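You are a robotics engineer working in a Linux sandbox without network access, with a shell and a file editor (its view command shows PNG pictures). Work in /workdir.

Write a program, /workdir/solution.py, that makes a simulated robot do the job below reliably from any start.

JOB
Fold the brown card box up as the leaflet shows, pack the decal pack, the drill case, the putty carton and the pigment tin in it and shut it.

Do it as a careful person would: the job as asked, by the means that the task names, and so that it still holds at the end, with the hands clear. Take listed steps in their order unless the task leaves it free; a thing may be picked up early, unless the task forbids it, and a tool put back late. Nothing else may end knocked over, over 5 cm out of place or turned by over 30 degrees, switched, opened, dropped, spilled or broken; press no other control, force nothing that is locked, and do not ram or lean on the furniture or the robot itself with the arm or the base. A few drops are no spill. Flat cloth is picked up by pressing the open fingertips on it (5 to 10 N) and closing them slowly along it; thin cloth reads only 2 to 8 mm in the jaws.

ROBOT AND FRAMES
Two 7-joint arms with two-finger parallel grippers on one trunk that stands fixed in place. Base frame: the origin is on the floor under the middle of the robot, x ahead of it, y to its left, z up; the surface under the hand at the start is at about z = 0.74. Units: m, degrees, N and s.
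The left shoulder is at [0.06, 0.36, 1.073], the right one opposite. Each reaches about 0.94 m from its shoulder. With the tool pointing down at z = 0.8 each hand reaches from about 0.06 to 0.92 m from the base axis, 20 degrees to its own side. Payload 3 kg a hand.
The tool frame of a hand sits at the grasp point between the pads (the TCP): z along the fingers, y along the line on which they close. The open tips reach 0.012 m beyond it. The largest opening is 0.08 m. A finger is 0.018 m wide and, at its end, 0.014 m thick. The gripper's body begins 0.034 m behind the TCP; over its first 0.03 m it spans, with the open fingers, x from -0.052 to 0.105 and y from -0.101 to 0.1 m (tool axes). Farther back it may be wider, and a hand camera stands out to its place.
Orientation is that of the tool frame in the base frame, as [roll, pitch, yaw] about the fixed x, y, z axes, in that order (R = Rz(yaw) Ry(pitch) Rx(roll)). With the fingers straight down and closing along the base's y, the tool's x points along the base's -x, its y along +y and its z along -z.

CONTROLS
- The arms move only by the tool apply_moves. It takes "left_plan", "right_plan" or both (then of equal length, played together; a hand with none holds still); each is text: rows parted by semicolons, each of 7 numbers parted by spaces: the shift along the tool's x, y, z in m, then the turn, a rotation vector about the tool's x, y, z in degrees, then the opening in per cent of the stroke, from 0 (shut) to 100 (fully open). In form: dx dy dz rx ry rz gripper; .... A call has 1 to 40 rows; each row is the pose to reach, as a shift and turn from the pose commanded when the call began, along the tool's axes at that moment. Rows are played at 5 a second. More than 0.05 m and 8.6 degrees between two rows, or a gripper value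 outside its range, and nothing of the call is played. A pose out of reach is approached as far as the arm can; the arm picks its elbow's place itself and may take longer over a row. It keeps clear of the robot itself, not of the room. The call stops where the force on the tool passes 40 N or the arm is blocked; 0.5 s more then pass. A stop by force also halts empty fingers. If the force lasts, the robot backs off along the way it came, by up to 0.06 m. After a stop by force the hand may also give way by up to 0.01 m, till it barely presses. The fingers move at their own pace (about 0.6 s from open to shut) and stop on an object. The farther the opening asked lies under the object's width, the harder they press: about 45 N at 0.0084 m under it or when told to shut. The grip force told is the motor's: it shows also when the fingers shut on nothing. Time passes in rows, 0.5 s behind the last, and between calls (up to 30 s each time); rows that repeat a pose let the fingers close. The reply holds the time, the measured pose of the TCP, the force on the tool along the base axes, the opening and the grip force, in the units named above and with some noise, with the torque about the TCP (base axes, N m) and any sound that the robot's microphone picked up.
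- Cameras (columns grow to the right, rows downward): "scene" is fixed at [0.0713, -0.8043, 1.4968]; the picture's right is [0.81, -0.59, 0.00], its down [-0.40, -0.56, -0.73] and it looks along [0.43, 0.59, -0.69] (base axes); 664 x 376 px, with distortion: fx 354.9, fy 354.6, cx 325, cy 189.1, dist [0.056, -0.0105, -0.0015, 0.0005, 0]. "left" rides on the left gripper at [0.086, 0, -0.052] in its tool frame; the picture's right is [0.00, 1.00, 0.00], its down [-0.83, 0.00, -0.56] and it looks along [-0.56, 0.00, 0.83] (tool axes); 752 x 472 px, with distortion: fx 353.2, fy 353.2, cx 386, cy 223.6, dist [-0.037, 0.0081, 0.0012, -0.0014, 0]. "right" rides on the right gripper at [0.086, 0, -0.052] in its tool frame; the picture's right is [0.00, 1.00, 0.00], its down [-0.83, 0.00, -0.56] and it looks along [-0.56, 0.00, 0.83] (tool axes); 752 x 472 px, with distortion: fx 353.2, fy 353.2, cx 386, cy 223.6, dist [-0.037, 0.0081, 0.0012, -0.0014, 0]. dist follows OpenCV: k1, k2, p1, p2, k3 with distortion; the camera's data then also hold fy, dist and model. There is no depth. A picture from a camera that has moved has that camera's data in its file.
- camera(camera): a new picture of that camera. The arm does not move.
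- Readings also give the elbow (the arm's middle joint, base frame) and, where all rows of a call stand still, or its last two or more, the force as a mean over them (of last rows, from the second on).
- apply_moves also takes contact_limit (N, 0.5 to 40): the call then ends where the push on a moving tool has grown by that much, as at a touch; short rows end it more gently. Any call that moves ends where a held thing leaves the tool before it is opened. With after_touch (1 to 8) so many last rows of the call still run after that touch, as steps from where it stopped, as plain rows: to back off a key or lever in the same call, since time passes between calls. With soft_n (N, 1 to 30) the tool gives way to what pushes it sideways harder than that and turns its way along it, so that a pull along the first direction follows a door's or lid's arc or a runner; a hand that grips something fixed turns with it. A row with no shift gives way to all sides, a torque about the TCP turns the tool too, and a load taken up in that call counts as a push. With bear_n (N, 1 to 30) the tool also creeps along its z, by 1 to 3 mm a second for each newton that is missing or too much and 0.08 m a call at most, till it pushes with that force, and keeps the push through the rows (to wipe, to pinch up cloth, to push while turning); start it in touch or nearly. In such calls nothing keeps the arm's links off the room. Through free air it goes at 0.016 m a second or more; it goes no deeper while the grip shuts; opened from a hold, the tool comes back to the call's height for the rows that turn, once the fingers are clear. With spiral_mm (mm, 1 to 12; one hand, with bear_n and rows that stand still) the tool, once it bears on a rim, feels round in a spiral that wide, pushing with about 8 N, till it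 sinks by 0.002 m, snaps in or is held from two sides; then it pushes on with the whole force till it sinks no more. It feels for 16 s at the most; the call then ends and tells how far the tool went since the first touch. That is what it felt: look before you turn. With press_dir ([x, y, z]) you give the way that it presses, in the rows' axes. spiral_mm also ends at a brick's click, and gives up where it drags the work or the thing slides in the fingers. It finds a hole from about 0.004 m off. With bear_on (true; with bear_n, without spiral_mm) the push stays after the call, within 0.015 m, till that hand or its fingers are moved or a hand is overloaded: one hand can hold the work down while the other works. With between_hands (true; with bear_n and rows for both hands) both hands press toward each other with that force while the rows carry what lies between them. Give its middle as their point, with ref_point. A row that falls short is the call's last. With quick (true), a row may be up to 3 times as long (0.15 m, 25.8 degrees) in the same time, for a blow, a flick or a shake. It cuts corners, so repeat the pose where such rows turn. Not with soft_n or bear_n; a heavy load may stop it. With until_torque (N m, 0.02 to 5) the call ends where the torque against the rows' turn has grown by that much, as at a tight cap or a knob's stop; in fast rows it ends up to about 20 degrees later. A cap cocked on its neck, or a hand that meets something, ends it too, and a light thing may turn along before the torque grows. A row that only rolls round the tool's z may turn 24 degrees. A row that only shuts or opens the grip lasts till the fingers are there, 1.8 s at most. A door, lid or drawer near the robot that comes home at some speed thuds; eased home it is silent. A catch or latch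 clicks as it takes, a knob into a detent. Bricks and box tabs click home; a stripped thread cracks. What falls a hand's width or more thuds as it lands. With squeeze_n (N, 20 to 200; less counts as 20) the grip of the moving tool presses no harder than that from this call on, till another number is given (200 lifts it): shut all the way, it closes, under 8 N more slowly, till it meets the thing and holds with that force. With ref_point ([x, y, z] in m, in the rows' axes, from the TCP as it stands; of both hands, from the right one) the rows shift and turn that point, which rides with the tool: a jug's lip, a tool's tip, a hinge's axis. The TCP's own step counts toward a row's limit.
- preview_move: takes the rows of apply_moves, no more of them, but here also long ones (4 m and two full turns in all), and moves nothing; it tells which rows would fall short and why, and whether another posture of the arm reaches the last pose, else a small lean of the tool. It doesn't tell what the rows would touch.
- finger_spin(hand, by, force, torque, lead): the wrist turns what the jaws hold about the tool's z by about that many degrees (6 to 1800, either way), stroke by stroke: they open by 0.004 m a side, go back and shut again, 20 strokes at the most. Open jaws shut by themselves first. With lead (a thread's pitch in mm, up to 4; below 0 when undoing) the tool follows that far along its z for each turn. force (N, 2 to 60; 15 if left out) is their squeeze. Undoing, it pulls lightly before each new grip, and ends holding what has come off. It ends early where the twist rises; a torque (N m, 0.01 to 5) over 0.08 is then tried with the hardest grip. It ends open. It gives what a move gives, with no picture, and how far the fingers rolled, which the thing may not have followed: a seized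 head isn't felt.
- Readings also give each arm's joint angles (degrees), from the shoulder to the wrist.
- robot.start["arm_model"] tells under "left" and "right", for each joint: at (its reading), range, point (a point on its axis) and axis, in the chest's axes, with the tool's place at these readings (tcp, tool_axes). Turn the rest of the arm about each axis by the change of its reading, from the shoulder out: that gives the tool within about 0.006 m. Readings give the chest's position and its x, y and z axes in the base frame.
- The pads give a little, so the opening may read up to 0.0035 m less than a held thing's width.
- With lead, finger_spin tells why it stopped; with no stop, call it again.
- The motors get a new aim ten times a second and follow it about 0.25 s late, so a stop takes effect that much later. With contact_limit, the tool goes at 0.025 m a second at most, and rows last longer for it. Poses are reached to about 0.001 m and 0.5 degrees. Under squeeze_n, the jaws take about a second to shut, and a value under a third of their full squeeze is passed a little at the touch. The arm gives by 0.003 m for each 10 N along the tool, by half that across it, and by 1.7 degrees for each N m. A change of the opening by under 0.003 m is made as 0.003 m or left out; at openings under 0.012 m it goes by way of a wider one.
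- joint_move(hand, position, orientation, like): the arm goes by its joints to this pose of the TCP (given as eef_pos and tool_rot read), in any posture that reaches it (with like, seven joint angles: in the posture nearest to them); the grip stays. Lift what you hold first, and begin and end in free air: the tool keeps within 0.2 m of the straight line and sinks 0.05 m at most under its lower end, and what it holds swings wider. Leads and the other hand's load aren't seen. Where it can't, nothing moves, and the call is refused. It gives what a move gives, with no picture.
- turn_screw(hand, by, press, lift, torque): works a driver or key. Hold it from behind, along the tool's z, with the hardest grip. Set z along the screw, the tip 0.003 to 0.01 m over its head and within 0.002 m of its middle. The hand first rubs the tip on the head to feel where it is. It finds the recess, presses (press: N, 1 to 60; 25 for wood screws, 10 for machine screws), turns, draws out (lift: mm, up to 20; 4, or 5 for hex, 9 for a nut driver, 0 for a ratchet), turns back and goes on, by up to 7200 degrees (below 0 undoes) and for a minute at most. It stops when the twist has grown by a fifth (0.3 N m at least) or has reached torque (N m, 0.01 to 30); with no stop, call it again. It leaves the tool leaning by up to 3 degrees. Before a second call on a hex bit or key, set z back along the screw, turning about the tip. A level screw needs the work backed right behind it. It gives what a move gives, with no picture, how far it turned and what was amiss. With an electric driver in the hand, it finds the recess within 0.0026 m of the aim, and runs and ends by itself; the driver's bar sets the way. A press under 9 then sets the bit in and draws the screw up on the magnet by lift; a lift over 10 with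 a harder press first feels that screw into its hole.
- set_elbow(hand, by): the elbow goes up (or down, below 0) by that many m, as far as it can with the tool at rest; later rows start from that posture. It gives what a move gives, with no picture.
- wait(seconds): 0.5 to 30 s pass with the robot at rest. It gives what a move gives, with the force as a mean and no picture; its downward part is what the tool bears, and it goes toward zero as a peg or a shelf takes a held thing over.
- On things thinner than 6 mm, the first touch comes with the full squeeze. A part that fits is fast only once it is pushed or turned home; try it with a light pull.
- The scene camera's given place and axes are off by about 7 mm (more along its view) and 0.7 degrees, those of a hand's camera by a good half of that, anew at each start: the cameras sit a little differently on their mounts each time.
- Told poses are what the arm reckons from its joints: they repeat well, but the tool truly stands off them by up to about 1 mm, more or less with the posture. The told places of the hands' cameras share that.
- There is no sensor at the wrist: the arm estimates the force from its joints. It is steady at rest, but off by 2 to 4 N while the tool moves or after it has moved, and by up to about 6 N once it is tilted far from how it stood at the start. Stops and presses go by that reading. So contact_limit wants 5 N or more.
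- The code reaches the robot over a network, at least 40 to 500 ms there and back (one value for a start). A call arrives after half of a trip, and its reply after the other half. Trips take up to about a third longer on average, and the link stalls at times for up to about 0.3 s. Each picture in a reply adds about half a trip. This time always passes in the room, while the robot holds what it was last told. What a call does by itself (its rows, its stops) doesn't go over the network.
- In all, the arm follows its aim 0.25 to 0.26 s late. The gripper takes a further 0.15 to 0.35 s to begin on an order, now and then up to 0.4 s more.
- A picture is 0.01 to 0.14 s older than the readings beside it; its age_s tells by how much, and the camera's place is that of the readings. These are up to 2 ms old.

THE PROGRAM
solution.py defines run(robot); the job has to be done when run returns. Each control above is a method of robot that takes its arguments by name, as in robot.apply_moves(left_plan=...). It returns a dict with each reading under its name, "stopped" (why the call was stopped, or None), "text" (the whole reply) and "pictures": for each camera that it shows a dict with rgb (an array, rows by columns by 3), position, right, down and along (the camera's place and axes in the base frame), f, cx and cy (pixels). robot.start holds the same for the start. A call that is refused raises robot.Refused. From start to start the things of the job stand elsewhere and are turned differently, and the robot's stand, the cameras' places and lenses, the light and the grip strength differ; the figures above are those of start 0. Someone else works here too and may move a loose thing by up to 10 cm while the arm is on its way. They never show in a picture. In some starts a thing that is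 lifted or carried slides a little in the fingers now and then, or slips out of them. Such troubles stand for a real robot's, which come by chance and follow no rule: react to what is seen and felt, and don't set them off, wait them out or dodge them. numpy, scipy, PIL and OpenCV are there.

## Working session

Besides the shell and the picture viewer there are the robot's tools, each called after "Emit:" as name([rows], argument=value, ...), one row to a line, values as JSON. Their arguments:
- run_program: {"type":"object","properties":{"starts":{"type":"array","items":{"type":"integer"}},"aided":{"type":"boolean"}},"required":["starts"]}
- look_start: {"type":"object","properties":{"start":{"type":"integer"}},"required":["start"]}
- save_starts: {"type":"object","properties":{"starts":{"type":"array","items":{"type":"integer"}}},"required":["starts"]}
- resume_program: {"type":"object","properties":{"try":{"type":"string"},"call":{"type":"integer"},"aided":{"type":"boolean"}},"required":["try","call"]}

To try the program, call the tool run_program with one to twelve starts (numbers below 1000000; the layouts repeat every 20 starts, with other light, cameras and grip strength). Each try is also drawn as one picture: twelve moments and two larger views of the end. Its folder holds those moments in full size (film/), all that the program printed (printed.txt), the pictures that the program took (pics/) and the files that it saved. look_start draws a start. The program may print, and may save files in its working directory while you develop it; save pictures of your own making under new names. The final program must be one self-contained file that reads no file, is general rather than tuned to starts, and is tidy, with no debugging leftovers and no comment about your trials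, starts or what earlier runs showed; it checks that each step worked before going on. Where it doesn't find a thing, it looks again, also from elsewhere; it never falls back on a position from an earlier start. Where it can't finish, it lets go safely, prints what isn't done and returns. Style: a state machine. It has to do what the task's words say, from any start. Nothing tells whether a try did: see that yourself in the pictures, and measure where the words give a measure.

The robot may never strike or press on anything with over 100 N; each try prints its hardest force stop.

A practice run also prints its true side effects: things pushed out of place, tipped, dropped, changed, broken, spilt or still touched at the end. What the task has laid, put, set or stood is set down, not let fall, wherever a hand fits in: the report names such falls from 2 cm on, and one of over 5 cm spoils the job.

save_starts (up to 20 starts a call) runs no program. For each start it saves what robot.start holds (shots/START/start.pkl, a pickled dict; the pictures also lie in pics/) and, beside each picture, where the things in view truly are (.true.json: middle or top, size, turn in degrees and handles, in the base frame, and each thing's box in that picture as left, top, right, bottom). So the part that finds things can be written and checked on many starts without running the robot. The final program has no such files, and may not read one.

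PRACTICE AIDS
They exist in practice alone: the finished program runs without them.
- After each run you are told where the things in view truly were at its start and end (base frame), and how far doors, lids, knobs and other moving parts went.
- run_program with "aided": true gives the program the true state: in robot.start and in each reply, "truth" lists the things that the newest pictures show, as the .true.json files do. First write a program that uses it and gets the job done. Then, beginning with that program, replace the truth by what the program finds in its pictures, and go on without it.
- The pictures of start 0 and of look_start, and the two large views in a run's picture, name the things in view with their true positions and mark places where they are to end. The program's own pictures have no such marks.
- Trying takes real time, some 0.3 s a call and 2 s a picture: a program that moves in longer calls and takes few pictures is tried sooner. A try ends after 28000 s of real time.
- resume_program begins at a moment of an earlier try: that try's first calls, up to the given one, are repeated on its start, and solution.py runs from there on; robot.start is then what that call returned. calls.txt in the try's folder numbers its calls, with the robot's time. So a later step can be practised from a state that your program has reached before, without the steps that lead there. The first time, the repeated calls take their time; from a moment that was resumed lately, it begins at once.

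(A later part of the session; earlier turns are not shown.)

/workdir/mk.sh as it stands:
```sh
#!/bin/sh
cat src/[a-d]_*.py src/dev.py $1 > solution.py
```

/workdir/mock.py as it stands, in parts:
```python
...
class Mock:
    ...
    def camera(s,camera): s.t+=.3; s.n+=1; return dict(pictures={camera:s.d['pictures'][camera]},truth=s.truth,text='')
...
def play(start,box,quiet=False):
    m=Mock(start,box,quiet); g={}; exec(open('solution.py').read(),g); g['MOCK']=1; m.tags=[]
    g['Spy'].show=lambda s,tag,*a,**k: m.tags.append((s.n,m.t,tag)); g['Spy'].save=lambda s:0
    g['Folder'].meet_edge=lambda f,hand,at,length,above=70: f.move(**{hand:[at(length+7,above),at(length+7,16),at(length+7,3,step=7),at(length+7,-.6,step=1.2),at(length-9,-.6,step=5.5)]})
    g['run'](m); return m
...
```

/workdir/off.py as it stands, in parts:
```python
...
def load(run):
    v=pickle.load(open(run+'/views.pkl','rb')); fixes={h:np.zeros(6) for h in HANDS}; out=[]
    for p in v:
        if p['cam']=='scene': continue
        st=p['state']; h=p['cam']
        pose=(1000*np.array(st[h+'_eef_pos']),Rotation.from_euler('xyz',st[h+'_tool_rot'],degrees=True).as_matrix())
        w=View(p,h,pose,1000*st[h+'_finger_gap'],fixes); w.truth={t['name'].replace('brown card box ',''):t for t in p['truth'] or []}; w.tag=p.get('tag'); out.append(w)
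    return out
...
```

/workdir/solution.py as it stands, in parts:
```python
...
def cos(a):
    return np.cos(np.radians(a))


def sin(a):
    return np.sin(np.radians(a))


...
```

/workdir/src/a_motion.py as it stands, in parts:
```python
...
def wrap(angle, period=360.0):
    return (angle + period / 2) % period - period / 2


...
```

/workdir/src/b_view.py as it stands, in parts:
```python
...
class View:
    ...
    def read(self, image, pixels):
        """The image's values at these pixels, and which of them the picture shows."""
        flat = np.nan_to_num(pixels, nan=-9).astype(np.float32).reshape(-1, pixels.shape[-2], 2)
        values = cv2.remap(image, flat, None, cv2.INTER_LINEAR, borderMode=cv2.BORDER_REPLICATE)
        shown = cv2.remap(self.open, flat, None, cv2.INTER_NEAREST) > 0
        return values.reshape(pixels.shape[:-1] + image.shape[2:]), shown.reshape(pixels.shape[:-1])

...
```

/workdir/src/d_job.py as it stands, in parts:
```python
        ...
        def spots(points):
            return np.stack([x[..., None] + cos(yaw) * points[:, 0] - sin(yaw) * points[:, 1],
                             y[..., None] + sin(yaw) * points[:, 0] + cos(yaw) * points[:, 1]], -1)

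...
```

```bash
cd /workdir && cat src/d_job.py src/dev.py e20.py mock.py
```

```text
MIDDLE = (0, 45)                        # the spot by which the blank is dragged
BLANK = np.array([(x * side, y, 0) for side in (-1, 1) for x, y in (
    (0, -185), (45, -185), (86, -182), (115, -155), (143, -127), (144, -65), (144, 0), (144, 65), (143, 127), (132, 185),
    (132, 236), (100, 270), (70, 302), (0, 302))])
ROOM = np.array([(x, y, 0) for x, y in (       # the outline of the room that the hands need round the blank
    (150, -150), (110, -215), (55, -245), (0, -250), (-55, -245), (-110, -215), (-175, -165), (-232, -125), (-232, -70),
    (-215, -20), (-215, 30), (-232, 70), (-232, 125), (-225, 170), (-225, 230), (-170, 290), (-110, 360), (0, 400))])
BASE = Frame(0, 0, 0)


def work_place(table, box):
    """The place for the blank that leaves both hands room and is easy to reach, and whether it lies well already."""
    def cost(x, y, yaw):
        def spots(points):
            return np.stack([x[..., None] + cos(yaw) * points[:, 0] - sin(yaw) * points[:, 1],
                             y[..., None] + sin(yaw) * points[:, 0] + cos(yaw) * points[:, 1]], -1)

        tight = np.maximum(15 - table.clearance(spots(ROOM)).min(-1), 0)
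        over = np.maximum(12 - table.inside(spots(np.array([(92, -72), (92, 72), (55, -150), (55, 170)]))).min(-1), 0)
        return tight ** 2 / 10 + over ** 2 / 10 + ((x - 500) / 25) ** 2 + ((y + 130) / 25) ** 2 + (wrap(yaw - 180) / 4) ** 2

    grid = grid_of(np.arange(340, 700, 5), np.arange(-360, -40, 10))
    costs = {yaw: cost(grid[..., 0], grid[..., 1], yaw) for yaw in range(160, 201, 2)}
    yaw = min(costs, key=lambda yaw: costs[yaw].min())
    place = Frame(*grid[np.unravel_index(costs[yaw].argmin(), grid.shape[:2])], yaw)
    return place, cost(np.array(box.x), np.array(box.y), box.yaw) < costs[yaw].min() + 4


def drag_path(table, box, place):
    """Frames from the blank's place to the new one, on a bow that keeps it off the things around."""
    first, last = box.to_base((*MIDDLE, 0)), place.to_base((*MIDDLE, 0))
    swing, best = wrap(place.yaw - box.yaw), None
    for swing in [swing] + [swing - 360 * np.sign(swing)] * int(abs(swing) > 150):
        steps = np.linspace(0, 1, int(max(abs(swing) / 4, np.linalg.norm(last - first) / 15)) + 5)[1:]
        for bow in product(range(-120, 61, 20), range(-120, 61, 20), (0,)):
            path = []
            for step in steps:
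                spot = first + step * (last - first) + np.array(bow) * min(1, 4 * step, 4 - 4 * step)
                path.append(Frame(*(spot - turn((0, 0, box.yaw + step * swing)) @ (*MIDDLE, 0))[:2], box.yaw + step * swing))
            tight = np.maximum(15 - table.clearance(np.array([frame.to_base(BLANK) for frame in path])).min(1), 0)
            over = np.maximum(80 - table.inside(np.array([frame.to_base((*MIDDLE, 0)) for frame in path])), 0)
            cost = np.mean(tight ** 2 + over ** 2) + np.linalg.norm(bow) / 4 + abs(swing) / 10
            if best is None or cost < best[0]:
                best = cost, path
    return best[1]


import pickle
np.set_printoptions(precision=1, suppress=True, linewidth=200)
SHORT = {'right side': 'S+', 'left side': 'S-', 'right back ear': 'eb+', 'left back ear': 'eb-', 'right front ear': 'ef+',
         'left front ear': 'ef-', 'front wall': 'F', 'wall top': 'T', 'inner wall': 'I', 'back wall': 'B', 'lid': 'L',
         'right lid wing': 'w+', 'left lid wing': 'w-', 'lid flap': 'fl'}


class Spy:
    """Wraps the robot: logs replies, keeps the truth and the pictures."""

    def __init__(s, robot):
        s.robot, s.start, s.Refused, s.T, s.seen, s.pics, s.n = robot, robot.start, robot.Refused, {}, [], [], 0
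        s.state, s.log, s.tag = {}, [], ''
        s.note(robot.start)
        for h in HANDS:
            if h in robot.start.get('pictures', {}): s.keep(robot.start, h)

    def note(s, r):
        s.seen = []
        for t in r.get('truth') or []:
            n = t['name'].replace('brown card box ', ''); s.T[n] = t; s.seen.append(n)
        if 'left_eef_pos' in r: s.state = {k: v for k, v in r.items() if k not in ('pictures', 'text', 'truth')}

    def keep(s, r, cam):
        p = dict(r['pictures'][cam]); p.update(cam=cam, state=s.state, truth=r.get('truth'), tag='%d %s' % (s.n, s.tag))
        s.pics.append(p)

    def say(s, *a): s.log.append(' '.join(map(str, a)))

    def __getattr__(s, name):
        def call(**a):
            r = getattr(s.robot, name)(**a); s.n += 1; s.note(r)
            if name == 'camera': s.keep(r, a['camera'])
            else:
                extra = [l[:130] for l in r['text'].split('\n') if l and not l.startswith(('time_s', 'left_', 'right_', 'chest', 'left joints', 'right joints'))
                         and 'changed by as much' not in l and 'stops so far' not in l]
                if extra: s.say('   >>', s.n, extra)
            return r
        return call

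    def save(s):
        pickle.dump(s.pics, open('views.pkl', 'wb')); open('log.txt', 'w').write('\n'.join(s.log) + '\n')

    def frame(s):
        t = s.T['brown card box']; return Frame(1000 * t['centre'][0], 1000 * t['centre'][1], t['yaw'])

    def show(s, tag, arms, box, hands=HANDS):
        o = '#%d %.0fs %s' % (s.n, arms.reading['time_s'], tag)
        last = s.__dict__.setdefault('last', {})
        for h in hands:
            now = np.r_[arms.tip(h), arms.gap(h), arms.force(h) / 2]
            if h not in last or np.abs(now - last[h]).max() > 1.6:
                last[h] = now
                o += ' %s%s g%.0f F%s' % (h[0], box.from_base(arms.tip(h)).round(0).astype(int), arms.gap(h), (box.axes.T @ arms.force(h)).round(0).astype(int))
        for n in SHORT:
            if n in s.seen and abs(s.T[n]['now'] - last.get(n, 0)) > 1.9:
                last[n] = s.T[n]['now']; o += ' %s=%.0f' % (SHORT[n], last[n])
        if 'brown card box' in s.seen:
            b = s.T['brown card box']; now = np.r_[box.from_base(1000 * np.array(b['centre']))[:2], wrap(b['yaw'] - box.yaw)]
            if np.abs(now - last.get('box', 99)).max() > 1.1 or b['tilt'] > 2:
                last['box'] = now; o += ' | box %s %s' % (now, b['tilt'] or '')
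        s.say(o.replace('   ', ' ').replace('  ', ' ').replace('[ ', '['))


ITEMS = {"decal pack": (66, 40, 16), "drill case": (58, 36, 17), "pigment tin": (39, 39, 18), "putty carton": (82, 26, 18)}
SLOTS = {"decal pack": (-40, -11, 0), "drill case": (42, -13, 0), "pigment tin": (39, 36, 90), "putty carton": (-26, 42, 0)}


class Dev:
    def __init__(s, robot):
        s.spy = s.robot = Spy(robot); s.arms = Arms(s.spy); s.f = Folder(s.arms)
        s.fixes = {hand: np.zeros(6) for hand in HANDS}

    def look(s, hand, tag=''):
        s.spy.tag = tag
        return View(s.robot.camera(camera=hand)["pictures"][hand], hand, s.arms.pose(hand), s.arms.gap(hand), s.fixes)

    def blank(s, box, views, earlier=(), reaches=(16, 8, 4)):
        for reach in reaches:
            group = box, [(view, crease_marks(view, box, reach)) for view in views]
            frames, miss = fit(list(earlier) + [group], HANDS); box = frames[-1]
        s.spy.say('fit', len(miss), np.median(miss).round(2), s.fixes)
        return box, group[1]

    def main(s):
        arms, f, spy = s.arms, s.f, s.spy
        views = [View(s.robot.start["pictures"][h], h, arms.pose(h), 80, s.fixes) for h in HANDS]
        ways = {h: [arms.shifted(h, (0, 0, 1090 - arms.aim[h][0][2])), BASE.way((555, y, 460), (-1, 0), (34, 0), gap=80, rest=1)] for h, y in (('left', 170), ('right', -230))}
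        arms.move(**ways); arms.settle(*HANDS)
        top = [s.look(h, 'survey') for h in HANDS]
        box, score = find_blank(top[1:]) if not MOCK else (spy.frame(), 1)
        spy.say('coarse', score)
        groups = [s.blank(box, top)] if not MOCK else [(box, 0)]
        f.box = box = groups[0][0]
        f.note('survey')
        if MOCK: place = box; good = MOCK > 1; path = [box]
        else:
            table = Table(top + views, box)
            place, good = work_place(table, box); path = drag_path(table, box, place)
            spy.say('place', place.x, place.y, place.yaw, good, 'edge', table.edge, 'room', table.clearance(place.to_base(ROOM)).min(), 'path', len(path), min(table.clearance(p.to_base(BLANK)).min() for p in path))
        if not good:
            side = 235 - (path[-1].yaw + box.yaw) / 2
            arms.move(right=[f.on_blank(box, side, 200, rest=1)]); arms.settle('right')
            s.look('right', 'hover')
            f.slide(path, side); arms.settle('right')
        B = f.box
        arms.move(right=[B.way((30, 70, 200), (1, 0), (-22, 0), gap=80, rest=1)], left=[B.way((0, -165, 170), (0, -1), (0, -5), gap=80, rest=1)])
        close = [s.look(h, 'close') for h in HANDS]
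        if not MOCK: f.box = s.blank(B, close, groups)[0]
        f.note('close'); arms.settle(*HANDS)
        arms.move(left=[f.hover('left')], right=[B.way((0, 110, 200), (0, 1), (0, -18), gap=80, rest=1)])
        f.hold('left')
        close.append(s.look('right', 'held'))
        if not MOCK: f.box = s.blank(f.box, close, groups, (8, 4))[0]
        f.note('held')
        if STOP == 'held': return
        def check(hand, tag):
            out = OUTWARD[hand]
            arms.move(**{hand: [f.box.way((0, out * 95, 150), (0, out), (0, -out * 10), gap=80, rest=1)]}); s.look(hand, tag); f.note(tag)
        for side in (1, -1): f.side_wall(side)
        check('right', 'sides')
        if not MOCK and min(spy.T[n]['now'] for n in ('left side', 'right side')) < 70: raise Trouble('sides')
        for side in (-1, 1): f.ear('right', side)
        check('right', 'back ears')
        arms.move(right=[f.hover('right')]); f.hold('right')
        arms.move(left=f.let_go('left', 90))
        for side in (-1, 1): f.ear('left', side)
        check('left', 'front ears')
        f.front_wall()
        arms.move(left=[f.front(40, 150, 80, rest=1)]); s.look('left', 'front wall'); f.note('front wall')
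        if f.inner_wall() < 2 and not MOCK: raise Trouble('no click')
        arms.move(left=[f.front(0, 150, 80, rest=1)]); s.look('left', 'inner wall'); f.note('inner wall')
        f.grip_tray()
        arms.move(right=f.let_go('right', 90))
        def check(tag): arms.move(right=[f.box.way((0, 250, 150), (0, 1), (0, -10), gap=80, rest=1)]); s.look('right', tag); f.note(tag)
        for side in (1, -1): f.wing(side)
        check('wings')
        f.flap()
        check('flap')
        f.back_wall()
        f.free_tray()
        def over_box(tag): arms.move(left=[f.box.way((0, -60, 190), (0, -1), (0, 5), gap=80, rest=1)]); s.look('left', tag); f.note(tag)
        over_box('back wall')
        arms.move(left=[f.box.way((0, -330, 260), (1, 0), gap=80, rest=1)], right=[f.astride(34, 0, 210)]); s.look('left', 'board')
        for name, size in ITEMS.items():
            def truth():
                t = spy.T[name]; return Frame(1000 * t['centre'][0], 1000 * t['centre'][1], 45 + (t['yaw'] - 45) % 180 if size[0] > size[1] else 135), 1000 * t['foot_top_z'][1] - TABLE
            item, top = truth(); gap = size[1] + 12
            arms.move(left=[item.way((0, 0, 125), (1, 0), gap=gap, rest=1)]); arms.settle('left'); s.look('left', name); item, top = truth()
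            arms.move(left=[item.way((0, 0, top + 15), (1, 0)), item.way((0, 0, top - 8), (1, 0), step=8), item.way((0, 0, top - 8), (1, 0), gap=0)], squeeze_n=30)
            f.note('grip ' + name)
            x, y, turned = SLOTS[name]
            at = lambda z, **how: f.box.way((x, y, z), (cos(turned), -sin(turned)), **how)
            low = 3 + size[2] - 8
            arms.move(left=[item.way((0, 0, 85), (1, 0), step=25), at(85, step=35), at(low + 12, step=20), at(low, step=4)], carrying=True)
            f.note('set')
            arms.move(left=[at(low, gap=size[1] + 7, rest=1), at(125, step=30)], squeeze_n=200)
            s.look('left', 'placed'); t = spy.T[name]
            spy.say(name, f.box.from_base(1000 * np.array(t['centre'])), wrap(t['yaw'] - f.box.yaw, 180), t['tilt'])
        over_box('packed')
        f.shut()
        arms.move(right=[f.box.way((0, 150, 220), (1, 0), gap=80, rest=1)])
        over_box('shut'); s.look('right', 'shut')


MOCK, STOP = 0, ''


def run(robot):
    d = Dev(robot)
    try: d.main()
    except Trouble as e: print(e); d.spy.say(e); d.f.note('trouble'); d.look('right', 'trouble'); d.look('left', 'trouble')
    finally: d.spy.save()
import sys,pickle,numpy as np,kin
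from scipy.spatial.transform import Rotation as Rot
class Mock:
    class Refused(Exception): pass
    def __init__(s,start,box=None,quiet=False):
        d=pickle.load(open(f'shots/{start}/start.pkl','rb')); s.d=d; s.quiet=quiet
        s.truth=list(pickle.load(open('layouts.pkl','rb'))[start].values())
        if box:
            for t in s.truth:
                if t['name']=='brown card box': t['centre']=[box[0]/1000,box[1]/1000,.741]; t['yaw']=box[2]
        s.q={h:np.array(d[h+'_joint angles']) for h in('left','right')}
        s.p={h:(np.array(d[h+'_eef_pos']),Rot.from_euler('xyz',d[h+'_tool_rot'],degrees=True).as_matrix()) for h in s.q}
        s.g={h:.08 for h in s.q}; s.t=0; s.n=0; s.log=[]; s.cloud=[]; s.S={h:kin.spheres(h,s.q[h],.08) for h in s.q}
        s.start=s.reply(); s.start['pictures']=d['pictures']
    def reply(s):
        r=dict(stopped=None,text='',time_s=s.t,truth=s.truth)
        for h in s.q:
            r[h+'_eef_pos']=s.p[h][0]; r[h+'_tool_rot']=Rot.from_matrix(s.p[h][1]).as_euler('xyz',degrees=True)
            z=(s.p[h][0]+.012*s.p[h][1][:,2])[2]*1000-740
            r[h+'_finger_gap']=s.g[h] or (.009 if z>30 else .003); r[h+'_ft_force']=np.array([0,0,max(0,3-z)/.38]); r[h+'_joint angles']=s.q[h]; r[h+'_finger_force']=0
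        return r
    def camera(s,camera): s.t+=.3; s.n+=1; return dict(pictures={camera:s.d['pictures'][camera]},truth=s.truth,text='')
    def wait(s,seconds): s.t+=seconds+.3; s.n+=1; return s.reply()
    def apply_moves(s,**a):
        s.n+=1
        rows={h:np.array([[float(v) for v in r.split()] for r in a[h+'_plan'].split(';')]) for h in s.q if h+'_plan' in a}
        p0=dict(s.p); n=len(next(iter(rows.values()))); err=0; hh=lk=9; lim=99
        for i in range(n):
            for h in rows:
                r=rows[h][i]; p=p0[h][0]+p0[h][1]@r[:3]; R=p0[h][1]@Rot.from_rotvec(r[3:6],degrees=True).as_matrix()
                assert np.linalg.norm(p-s.p[h][0])<.0501 and Rot.from_matrix(R.T@s.p[h][1]).magnitude()<np.radians(8.6)
                s.p[h]=(p,R); s.g[h]=r[6]*.0008
                s.q[h],e=kin.ik(h,p,R,s.q[h],it=20); err=max(err,e); s.S[h]=kin.spheres(h,s.q[h],s.g[h]); s.cloud.append((s.n,s.S[h][0]))
                lim=min(lim,(s.q[h]-kin.LO).min(),(kin.HI-s.q[h]).min())
            (A,ta),(B,tb)=s.S['left'],s.S['right']
            d=np.linalg.norm(A[:,None,:3]-B[None,:,:3],axis=2)-A[:,3,None]-B[None,:,3]
            ha=np.array([t[0]>=6 for t in ta]); hb=np.array([t[0]>=6 for t in tb]); m=ha[:,None]&hb[None]
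            hh=min(hh,d[m].min()); lk=min(lk,d[~m].min())
        s.t+=n*.2+.8
        s.log.append((s.n,n,err*1000,hh*1000,lk*1000,lim))
        if not s.quiet and(err>.001 or hh<.02 or lk<.035 or lim<3): print('  MOCK call %d rows %d ik %.0f hand %.0f link %.0f limit %.0f'%s.log[-1],[(h[0],s.q[h].round(0)) for h in rows] if err>.001 or lim<3 else '')
        return s.reply()
def play(start,box,quiet=False):
    m=Mock(start,box,quiet); g={}; exec(open('solution.py').read(),g); g['MOCK']=1; m.tags=[]
    g['Spy'].show=lambda s,tag,*a,**k: m.tags.append((s.n,m.t,tag)); g['Spy'].save=lambda s:0
    g['Folder'].meet_edge=lambda f,hand,at,length,above=70: f.move(**{hand:[at(length+7,above),at(length+7,16),at(length+7,3,step=7),at(length+7,-.6,step=1.2),at(length-9,-.6,step=5.5)]})
    g['run'](m); return m
if __name__=='__main__':
    m=play(int(sys.argv[1]),[float(a) for a in sys.argv[2:5]] or None)
    print('; '.join('#%d %.0fs %s'%t for t in m.tags)); pickle.dump(m.cloud,open('cloud.pkl','wb'))
```

```bash
cd /workdir && python3 - <<'E'
s=open('mock.py').read()
s=s.replace("""    def camera(s,camera): s.t+=.3; s.n+=1; return dict(pictures={camera:s.d['pictures'][camera]},truth=s.truth,text='')""",
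"""    def camera(s,camera):
        s.t+=.3; s.n+=1; p,R=s.p[camera]; pic=dict(s.d['pictures'][camera])
        pic.update(position=p+R@[.086,0,-.052],right=R@[0,1,0],down=R@[-.83,0,-.56],along=R@[-.56,0,.83])
        return dict(pictures={camera:pic},truth=s.truth,text='')""")
open('mock.py','w').write(s)
E
./mk.sh e20.py; time python3 mock.py 13 500 -130 180; cat kin.py | head -60
```

```text
  MOCK call 28 rows 31 ik 7 hand 111 link 145 limit 0 [('r', array([ 25.,  18.,   2., 154.,  -5.,   8., -58.]))]
  MOCK call 47 rows 6 ik 0 hand 62 link -21 limit 54 
  MOCK call 48 rows 16 ik 0 hand 43 link -21 limit 54 
  MOCK call 50 rows 8 ik 0 hand 49 link -11 limit 57 
  MOCK call 53 rows 23 ik 0 hand 72 link 26 limit 49 
  MOCK call 60 rows 10 ik 0 hand 81 link 27 limit 59 
  MOCK call 61 rows 3 ik 0 hand 120 link 21 limit 59 
  MOCK call 63 rows 7 ik 0 hand 85 link 21 limit 60 
  MOCK call 65 rows 12 ik 0 hand 103 link 102 limit 0 [('l', array([ 41.,  34.,   2., 118.,  12.,  23.,  32.])), ('r', array([  96.,   55.,  -64.,  157.,  125.,   40., -165.]))]
#3 3s survey; #10 15s close; #14 23s held; #17 38s held; #21 55s held; #24 58s sides; #26 69s pinched; #29 81s pinched; #32 85s back ears; #38 102s pinched; #41 114s pinched; #44 118s front ears; #46 131s gripped; #49 139s rolled; #52 143s front wall; #53 149s down; #54 151s shut; #55 154s more; #56 155s more; #57 156s more; #58 157s more; #62 163s inner wall; #63 165s tray; #68 180s held; #73 196s held; #76 200s wings; #79 210s held; #82 216s flap; #88 232s held; #92 240s back wall; #97 249s grip decal pack; #98 254s set; #103 262s grip drill case; #104 267s set; #109 274s grip pigment tin; #110 279s set; #115 286s grip putty carton; #116 291s set; #120 297s packed; #121 301s steady; #122 305s 132; #124 309s 150; #125 312s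 bent; #126 314s lowered; #129 320s shut; #133 327s shut
import numpy as np
from scipy.spatial.transform import Rotation as Rot
A=[0,0,0,0.0825,-0.0825,0,0.088]; D=[0.333,0,0.316,0,0.384,0,0]; AL=np.radians([0,-90,90,90,-90,90,90])
LO=np.array([-164,-99,-164,6,-164,-33,-209.]); HI=np.array([164,99,164,174,164,179,119.])
def std(h,r):
    s=1 if h=='right' else -1
    return np.radians([s*r[0],r[1],s*r[2],-r[3],s*r[4],180-r[5],s*r[6]+45])
SG={h:np.array([s,1,s,-1,s,-1,s]) for h,s in(('right',1),('left',-1))}
def frames(h,r):
    q=std(h,r); T=np.eye(4); T[:3,3]=(0.06,-0.36 if h=='right' else 0.36,0.74); out=[]
    for i in range(7):
        c,s,ca,sa=np.cos(q[i]),np.sin(q[i]),np.cos(AL[i]),np.sin(AL[i])
        T=T@np.array([[c,-s,0,A[i]],[s*ca,c*ca,-sa,-sa*D[i]],[s*sa,c*sa,ca,ca*D[i]],[0,0,0,1]]); out.append(T)
    c=s=np.sqrt(.5)
    out.append(T@np.array([[-c,-s,0,0],[s,-c,0,0],[0,0,1,0.207],[0,0,0,1]]))
    return out
def fk(h,r):
    T=frames(h,r)[-1]; return T[:3,3],T[:3,:3]
def logm(R):
    w=np.array([R[2,1]-R[1,2],R[0,2]-R[2,0],R[1,0]-R[0,1]])/2; s=np.linalg.norm(w); c=(np.trace(R)-1)/2
    if s<1e-9: return w
    return w*np.arctan2(s,c)/s
REST=np.array([0,0,0,110,0,70,-45.])
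def ik(h,p,R,r0,it=40,pull=0.15):
    r=np.array(r0,float)
    for k in range(it):
        F=frames(h,r); T=F[-1]
        e=np.r_[p-T[:3,3],0.3*logm(R@T[:3,:3].T)]
        if k>3 and np.linalg.norm(e)<1e-4: break
        Z=np.array([f[:3,2] for f in F[:7]]); O=np.array([f[:3,3] for f in F[:7]])
        J=np.vstack([np.cross(Z,T[:3,3]-O).T,0.3*Z.T])*SG[h]
        u=(2*r-LO-HI)/(HI-LO)
        grad=-pull*(u**7*3+0.1*np.radians(r-REST)*np.array([0,0,1,0,1,0,0])) if k<it-15 else np.zeros(7)
        free=np.ones(7)
        for _ in range(3):
            Jf=J*free; Ji=Jf.T@np.linalg.inv(Jf@Jf.T+1e-5*np.eye(6))
            dq=Ji@e+free*(grad-Ji@(Jf@grad))
            bad=((r>=HI-1e-6)&(dq>0))|((r<=LO+1e-6)&(dq<0))
            if not bad.any(): break
            free[bad]=0
        m=np.abs(dq).max()
        if m>0.25: dq*=0.25/m
        r=np.clip(r+np.degrees(dq),LO,HI)
    p1,R1=fk(h,r)
    return r,np.linalg.norm(np.r_[p-p1,0.3*logm(R@R1.T)])
def seg(a,b,r,n): return [(*(np.array(a)+(np.array(b)-np.array(a))*t),r) for t in np.linspace(0,1,n)]
LINK={2:seg((0,0,-.22),(0,0,-.07),.06,4)+[(0.0825,0.04,0,.06)],3:seg((0,0,-.05),(0,0,.05),.06,3)+seg((-.0825,.03,0),(-.0825,.1,0),.058,2),
      4:seg((0,0,-.26),(0,0,-.2),.058,2)+seg((0,.05,-.19),(0,.08,-.13),.04,2)+seg((0,.085,-.10),(0,.085,-.03),.03,3)+[(0,.075,0,.054)],
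      5:seg((0,0,-.0),(0,0,.012),.046,2)+[(0.044,0,0,.046)]+seg((.088,-.02,0),(.088,.04,0),.044,3),
      6:seg((0,0,.05),(0,0,.075),.044,2)}
def hand(gap=0.):
    s=[]
    for z in(-.054,-.075,-.093): s+=seg((0,-.081,z),(0,.081,z),.021,10)
    s+=[(-.038,0,-.056,.017),(-.038,0,-.068,.017),(.091,0,-.063,.019)]+seg((.03,0,-.09),(.075,0,-.072),.008,4)
    s+=[(0,-.07,-.135,.022),(0,-.05,-.14,.024),(0,.07,-.115,.012)]
    for q in(-1,1): s+=[(0,q*(gap/2+.007),.004,.009),(0,q*(gap/2+.011),-.008,.009),(0,q*(gap/2+.016),-.022,.011)]
    return s
def spheres(h,r,gap=0.):
    F=frames(h,r); out=[]; tag=[]
    for i,s in list(LINK.items())+[(7,hand(gap))]:
real	0m2.621s
user	0m2.650s
sys	0m0.132s
```

```bash
cd /workdir && cat > g1.py <<'E'
import mock,numpy as np,sys,pickle
from multiprocessing import Pool
def job(b):
    m=mock.play(13,b,True); L=np.array(m.log)
    bad=[(int(r[0]),int(r[2])) for r in L if r[2]>1]
    return b,bad,L[:,3].min(),int(L[L[:,3].argmin(),0]),L[:,4].min(),int(L[L[:,4].argmin(),0])
if __name__=='__main__':
    bs=[(x,y,w) for x in(440,500,560,620) for y in(-220,-130,-50) for w in(168,180,192)]
    for r in Pool(2).imap(job,bs): print(r[0],r[1],'hand %.0f@%d link %.0f@%d'%r[2:])
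E
time python3 g1.py; python3 - <<'E'
import pickle,numpy as np
L=pickle.load(open('/workdir/layouts.pkl','rb'))
for s in range(20):
    t=L[s]; b=t['brown card box']
    print(s,np.round(np.array(b['centre'][:2])*1000),b['yaw'],[(k[:12],np.round(np.array(v['centre'][:2])*1000).astype(int).tolist()) for k,v in t.items() if 'brown' not in k and k not in('decal pack','drill case','pigment tin','putty carton')])
E
```

```text
(440, -220, 168) [(65, 16), (72, 4)] hand 25@16 link 14@79
(440, -220, 180) [(28, 50)] hand 25@16 link -72@111
(440, -220, 192) [(28, 28)] hand 25@16 link -42@66
(440, -130, 168) [] hand 25@16 link -30@48
(440, -130, 180) [] hand 25@16 link -19@79
(440, -130, 192) [(28, 25)] hand 25@16 link -34@48
(440, -50, 168) [] hand 25@16 link -33@48
(440, -50, 180) [(65, 29), (66, 5), (67, 66), (70, 153), (71, 89), (72, 14), (74, 32), (75, 54), (77, 53), (79, 69), (80, 32), (81, 54), (83, 94), (85, 83), (87, 47), (89, 107), (93, 98), (121, 54), (122, 9), (128, 1), (130, 13), (131, 71)] hand 25@16 link -1@48
(440, -50, 192) [(28, 10)] hand 25@16 link -25@48
(500, -220, 168) [(28, 16), (37, 28)] hand 25@16 link -33@48
(500, -220, 180) [(28, 21)] hand 25@16 link -28@47
(500, -220, 192) [(28, 5)] hand 25@16 link -33@47
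(500, -130, 168) [(65, 23), (67, 67), (70, 154), (71, 89), (72, 13), (74, 33), (75, 55), (77, 54), (79, 49), (80, 14), (81, 55), (83, 91), (85, 80), (87, 45), (89, 104), (93, 95), (121, 52), (122, 8), (130, 7), (131, 72)] hand 25@16 link 2@48
(500, -130, 180) [(28, 6)] hand 25@16 link -21@48
(500, -130, 192) [(28, 5)] hand 25@16 link -25@48
(500, -50, 168) [] hand 25@16 link 20@48
(500, -50, 180) [(66, 37), (67, 148), (69, 66), (70, 103)] hand 25@16 link 3@79
(500, -50, 192) [] hand 25@16 link -3@48
(560, -220, 168) [(37, 77), (39, 15), (116, 15), (117, 15)] hand 25@16 link -5@48
(560, -220, 180) [(37, 32), (116, 14), (117, 14), (119, 44), (121, 144), (123, 169), (125, 157), (126, 131), (127, 163), (132, 149)] hand 24@132 link -17@48
(560, -220, 192) [(116, 14), (117, 14)] hand 25@16 link -27@48
(560, -130, 168) [(37, 60), (39, 37), (40, 268), (42, 148), (43, 132), (45, 134), (46, 131), (47, 116), (48, 100), (50, 111), (51, 118), (53, 130), (54, 100), (55, 100), (56, 99), (57, 99), (58, 99), (59, 99), (60, 105), (61, 105), (63, 105), (65, 115), (66, 113), (70, 115), (71, 113), (77, 115), (78, 113), (84, 130), (86, 127), (90, 105), (91, 103), (93, 145), (95, 258), (97, 259), (98, 259), (99, 54), (101, 290), (103, 290), (104, 291), (105, 112), (107, 354), (109, 354), (110, 354), (111, 87), (113, 204), (115, 205), (116, 205), (117, 41), (119, 89), (121, 149), (123, 158), (125, 154), (126, 142), (127, 156), (132, 151)] hand 20@87 link -3@48
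(560, -130, 180) [] hand 25@16 link 1@48
(560, -130, 192) [] hand 25@16 link -14@48
(560, -50, 168) [] hand 25@16 link 42@48
(560, -50, 180) [] hand 25@16 link 21@48
(560, -50, 192) [] hand 25@16 link 3@48
(620, -220, 168) [(37, 126), (39, 57), (47, 25), (48, 25), (50, 28), (51, 36), (53, 49), (54, 15), (55, 15), (56, 14), (57, 14), (58, 13), (59, 13), (60, 20), (61, 21), (63, 21), (65, 30), (66, 28), (70, 30), (71, 28), (77, 30), (78, 28), (84, 47), (86, 44), (90, 20), (91, 18), (93, 79), (95, 258), (97, 259), (98, 259), (99, 34), (101, 290), (103, 290), (104, 290), (105, 25), (107, 354), (109, 354), (110, 354), (113, 204), (115, 205), (116, 205), (117, 52), (119, 40)] hand 25@16 link 8@47
(620, -220, 180) [(37, 81), (39, 42), (47, 31), (48, 31), (50, 40), (51, 52), (53, 69), (54, 24), (55, 24), (56, 24), (57, 23), (58, 23), (59, 23), (60, 29), (61, 31), (63, 31), (65, 45), (66, 42), (70, 45), (71, 42), (77, 45), (78, 42), (84, 70), (86, 65), (90, 30), (91, 28), (93, 130), (95, 258), (97, 259), (98, 259), (99, 28), (110, 9), (111, 9), (116, 56), (117, 56), (119, 43), (121, 102), (123, 126), (125, 115), (126, 89), (127, 120), (132, 107)] hand 25@16 link -1@48
(620, -220, 192) [(37, 40), (39, 20), (47, 35), (48, 36), (50, 50), (51, 65), (53, 86), (54, 32), (55, 32), (56, 31), (57, 31), (58, 31), (59, 30), (60, 37), (61, 39), (63, 38), (65, 57), (66, 54), (70, 57), (71, 54), (77, 57), (78, 54), (84, 89), (86, 82), (90, 37), (91, 35), (93, 175), (95, 258), (97, 259), (98, 259), (99, 20), (110, 16), (111, 16), (113, 204), (115, 205), (116, 205), (117, 56), (119, 43), (121, 131), (123, 164), (125, 147), (126, 114), (127, 156), (132, 137)] hand 3@130 link -12@50
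(620, -130, 168) [(37, 80), (39, 1)] hand 25@16 link 29@48
(620, -130, 180) [(37, 43), (39, 10), (40, 228), (42, 111), (43, 98), (45, 117), (46, 113), (47, 92), (48, 70), (50, 85), (51, 95), (53, 111), (54, 71), (55, 71), (56, 71), (57, 70), (58, 70), (59, 70), (60, 76), (61, 77), (63, 77), (65, 91), (66, 88), (70, 91), (71, 88), (77, 91), (78, 88), (84, 113), (86, 108), (90, 76), (91, 74), (93, 153), (95, 258), (97, 259), (98, 259), (99, 22), (101, 290), (103, 290), (104, 291), (105, 74), (107, 354), (109, 354), (110, 354), (111, 45), (113, 204), (115, 205), (116, 205), (117, 3), (119, 58), (121, 140), (123, 158), (125, 149), (126, 129), (127, 153), (132, 143)] hand 14@87 link -37@40
(620, -130, 192) [] hand 25@16 link -7@48
(620, -50, 168) [(37, 49)] hand 25@16 link 49@47
(620, -50, 180) [(37, 15)] hand 25@16 link 27@48
(620, -50, 192) [(25, 16)] hand 25@16 link 7@48
0 [ 416. -226.] 166.0 [('box leaflet', [741, -312]), ('folded blue ', [697, 345])]
1 [ 464. -259.] -153.0 [('supplies boa', [482, 58]), ('folded blue ', [747, 344])]
2 [ 481. -178.] 160.0 [('box leaflet', [815, -153]), ('supplies boa', [506, 242])]
3 [ 437. -297.] -8.0 [('folded blue ', [697, 345]), ('box leaflet', [800, -192])]
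4 [ 448. -187.] 165.0 [('box leaflet', [779, -271]), ('supplies boa', [597, 126])]
5 [ 502. -159.] 161.0 [('box leaflet', [792, -78]), ('supplies boa', [468, 132])]
6 [ 510. -171.] -178.0 [('supplies boa', [449, 113]), ('box leaflet', [820, -217])]
7 [ 478. -149.] -168.0 []
8 [ 523. -211.] -160.0 [('supplies boa', [514, 158]), ('box leaflet', [831, -121]), ('folded blue ', [737, 391])]
9 [402. -30.] -156.0 [('box leaflet', [745, -150]), ('folded blue ', [697, 494]), ('supplies boa', [442, 300])]
10 [ 436. -179.] -178.0 [('supplies boa', [603, 160]), ('folded blue ', [747, 394]), ('box leaflet', [872, -152])]
11 [358. -60.] -176.0 [('folded blue ', [697, 494]), ('supplies boa', [473, 243])]
12 [ 593. -223.] 163.0 [('supplies boa', [591, 179])]
13 [ 528. -108.] -176.0 [('supplies boa', [488, 204]), ('box leaflet', [838, -30])]
14 [ 549. -284.] -169.0 [('supplies boa', [516, 162])]
15 [ 457. -275.] 172.0 [('supplies boa', [454, 92])]
16 [ 445. -175.] 152.0 [('folded blue ', [697, 444]), ('supplies boa', [509, 192])]
17 [ 479. -196.] -170.0 [('box leaflet', [778, -129]), ('supplies boa', [464, 163]), ('folded blue ', [747, 395])]
18 [ 689. -217.] 145.0 [('supplies boa', [627, 167])]
19 [ 419. -207.] 166.0 [('supplies boa', [441, 151])]
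real	0m40.911s
user	1m19.203s
sys	0m0.545s
```

```bash
cd /workdir && python3 mock.py 13 540 -100 182 | cut -c1-400; cat > g2.py <<'E'
import pickle,numpy as np,cv2
C=pickle.load(open('cloud.pkl','rb'))
yaw=np.radians(182);R=np.array([[np.cos(yaw),-np.sin(yaw),0],[np.sin(yaw),np.cos(yaw),0],[0,0,1]])
g={};exec(open('solution.py').read(),g)
img=np.full((1000,900,3),255,np.uint8)
px=lambda x,y:(int(450+x),int(600-y))
for zmax,col in((260,(200,200,255)),(120,(200,255,200)),(32,(255,160,160))):
    for n,S in C:
        if n<10 or 92<n<117: continue
        P=(S[:,:3]*1000-(540,-100,740))@R; r=S[:,3]*1000
        for p,q in zip(P,r):
            if p[2]-q<zmax: cv2.circle(img,px(p[0],p[1]),int(q),col,-1)
for k,c in(('BLANK',(0,0,0)),('ROOM',(0,0,255))):
    for p in g[k]: cv2.circle(img,px(p[0],p[1]),3,c,-1)
for v in range(-400,601,100):
    cv2.line(img,px(-450,v),px(450,v),(180,180,180),1); cv2.line(img,px(v,-400),px(v,600),(180,180,180),1)
    cv2.putText(img,str(v),px(-445,v),0,.4,(0,0,0)); cv2.putText(img,str(v),px(v,-390),0,.4,(0,0,0))
cv2.imwrite('v/a.png',img)
E
python3 g2.py; python3 - <<'E'
import pickle
L=pickle.load(open('/workdir/layouts.pkl','rb'))
for k in('box leaflet','supplies board'):
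  for s in (0,1,2,9,13):
    for n,v in L[s].items():
        if n.startswith(k): print(s,v)
E
```

```text
  MOCK call 47 rows 6 ik 0 hand 62 link 2 limit 53 
  MOCK call 48 rows 16 ik 0 hand 43 link 2 limit 53 
  MOCK call 50 rows 8 ik 0 hand 49 link 13 limit 59 
#3 3s survey; #10 15s close; #14 23s held; #17 38s held; #21 55s held; #24 58s sides; #26 69s pinched; #29 81s pinched; #32 85s back ears; #38 102s pinched; #41 114s pinched; #44 118s front ears; #46 131s gripped; #49 139s rolled; #52 143s front wall; #53 149s down; #54 151s shut; #55 154s more; #56 155s more; #57 156s more; #58 157s more; #62 163s inner wall; #63 165s tray; #68 180s held; #73 196
0 {'name': 'box leaflet', 'centre': [0.741, -0.312, 0.873], 'size': [0.42, 0.193, 0.265], 'yaw': -81.0, 'tilt': 0, 'foot_top_z': [0.74, 1.005], 'box': [36, 89, 721, 476]}
2 {'name': 'box leaflet', 'centre': [0.815, -0.153, 0.873], 'size': [0.42, 0.193, 0.265], 'yaw': -90.0, 'tilt': 0, 'foot_top_z': [0.74, 1.005], 'box': [202, 220, 655, 479]}
9 {'name': 'box leaflet', 'centre': [0.745, -0.15, 0.873], 'size': [0.42, 0.193, 0.265], 'yaw': -99.0, 'tilt': 0, 'foot_top_z': [0.74, 1.005], 'box': [-16, 62, 532, 468]}
13 {'name': 'box leaflet', 'centre': [0.838, -0.03, 0.873], 'size': [0.42, 0.193, 0.265], 'yaw': -86.0, 'tilt': 0, 'foot_top_z': [0.74, 1.005], 'box': [266, 174, 778, 480]}
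1 {'name': 'supplies board', 'centre': [0.482, 0.058, 0.744], 'size': [0.16, 0.26, 0.008], 'yaw': -97.0, 'tilt': 0, 'foot_top_z': [0.74, 0.748], 'box': [536, -30, 785, 217]}
2 {'name': 'supplies board', 'centre': [0.506, 0.242, 0.744], 'size': [0.16, 0.26, 0.008], 'yaw': 33.0, 'tilt': 0, 'foot_top_z': [0.74, 0.748], 'box': [700, -16, 785, 168]}
9 {'name': 'supplies board', 'centre': [0.442, 0.3, 0.744], 'size': [0.16, 0.26, 0.008], 'yaw': 170.0, 'tilt': 0, 'foot_top_z': [0.74, 0.748]}
13 {'name': 'supplies board', 'centre': [0.488, 0.204, 0.744], 'size': [0.16, 0.26, 0.008], 'yaw': -86.0, 'tilt': 0, 'foot_top_z': [0.74, 0.748], 'box': [651, -27, 784, 82]}
```

View /workdir/v/a.png

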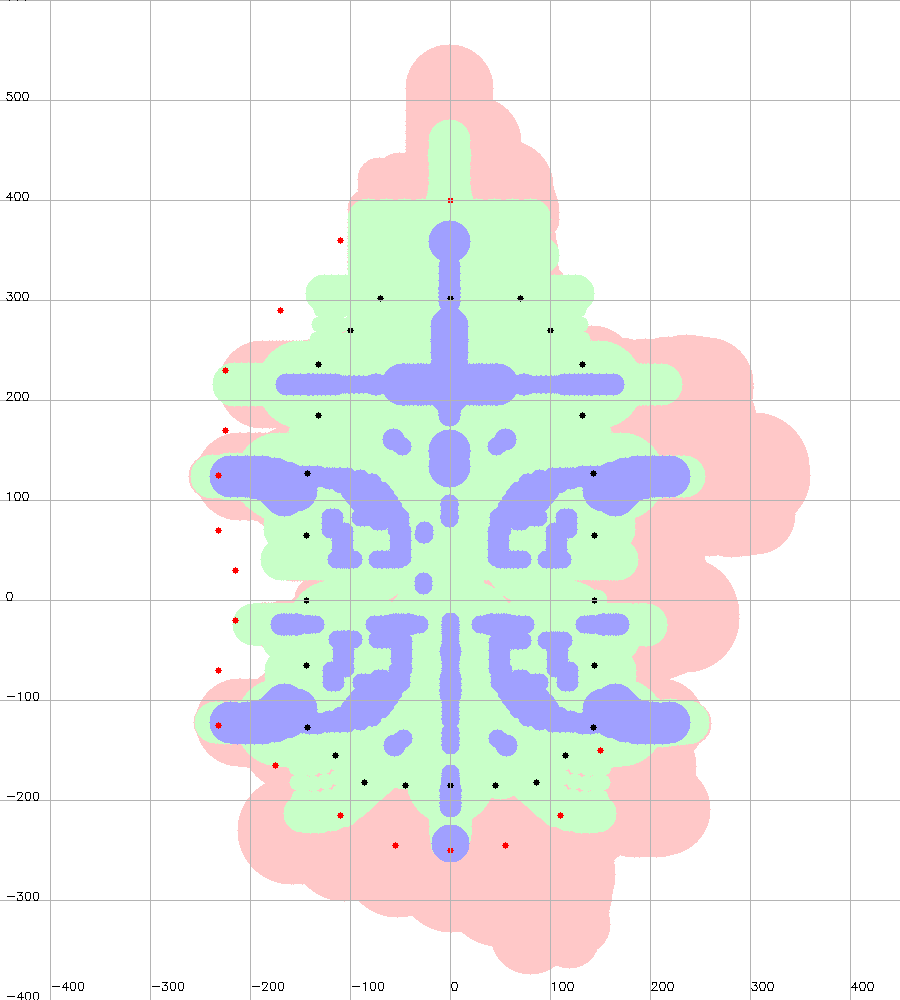

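```bash
cd /workdir && python3 - <<'E'
s=open('src/d_job.py').read()
a=s.index('ROOM = '); b=s.index('BASE = ')
s=s[:a]+'''ROOM = np.array([(x, y, 0) for x, y in (       # the outline of the room that the hands need round the blank
    (150, -150), (90, -190), (20, -240), (0, -255), (-20, -240), (-90, -190), (-160, -150), (-238, -135), (-238, -105),
    (-200, -70), (-200, -25), (-200, 30), (-200, 70), (-238, 105), (-238, 135), (-215, 180), (-215, 230), (-130, 300),
    (-80, 370), (0, 400))])
SHOULDERS = {"left": (60, 360), "right": (60, -360)}
'''+s[b:]
s=s.replace('''        return tight ** 2 / 10 + over ** 2 / 10 + ((x - 500) / 25) ** 2 + ((y + 130) / 25) ** 2 + (wrap(yaw - 180) / 4) ** 2
''','''        wrists = spots(np.array([(193, 123), (-193, -123)]))
        cramped = np.maximum(300 - np.linalg.norm(wrists[..., 0, :] - SHOULDERS["right"], axis=-1), 0)
        stretched = np.maximum(np.linalg.norm(wrists[..., 1, :] - SHOULDERS["left"], axis=-1) - 760, 0)
        return ((tight ** 2 + over ** 2) / 10 + (cramped / 12) ** 2 + (stretched / 8) ** 2
                + ((x - 540) / 40) ** 2 + ((y + 100) / 40) ** 2 + (wrap(yaw - 181) / 5) ** 2)
''').replace("np.arange(-360, -40, 10)","np.arange(-360, 60, 10)").replace("range(160, 201, 2)","range(155, 202, 2)")
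open('src/d_job.py','w').write(s)
E
sed -i "s/^MOCK, STOP = .*/MOCK, STOP = 0, 'held'/" e20.py; ./mk.sh e20.py
```

```text
(no output)
```

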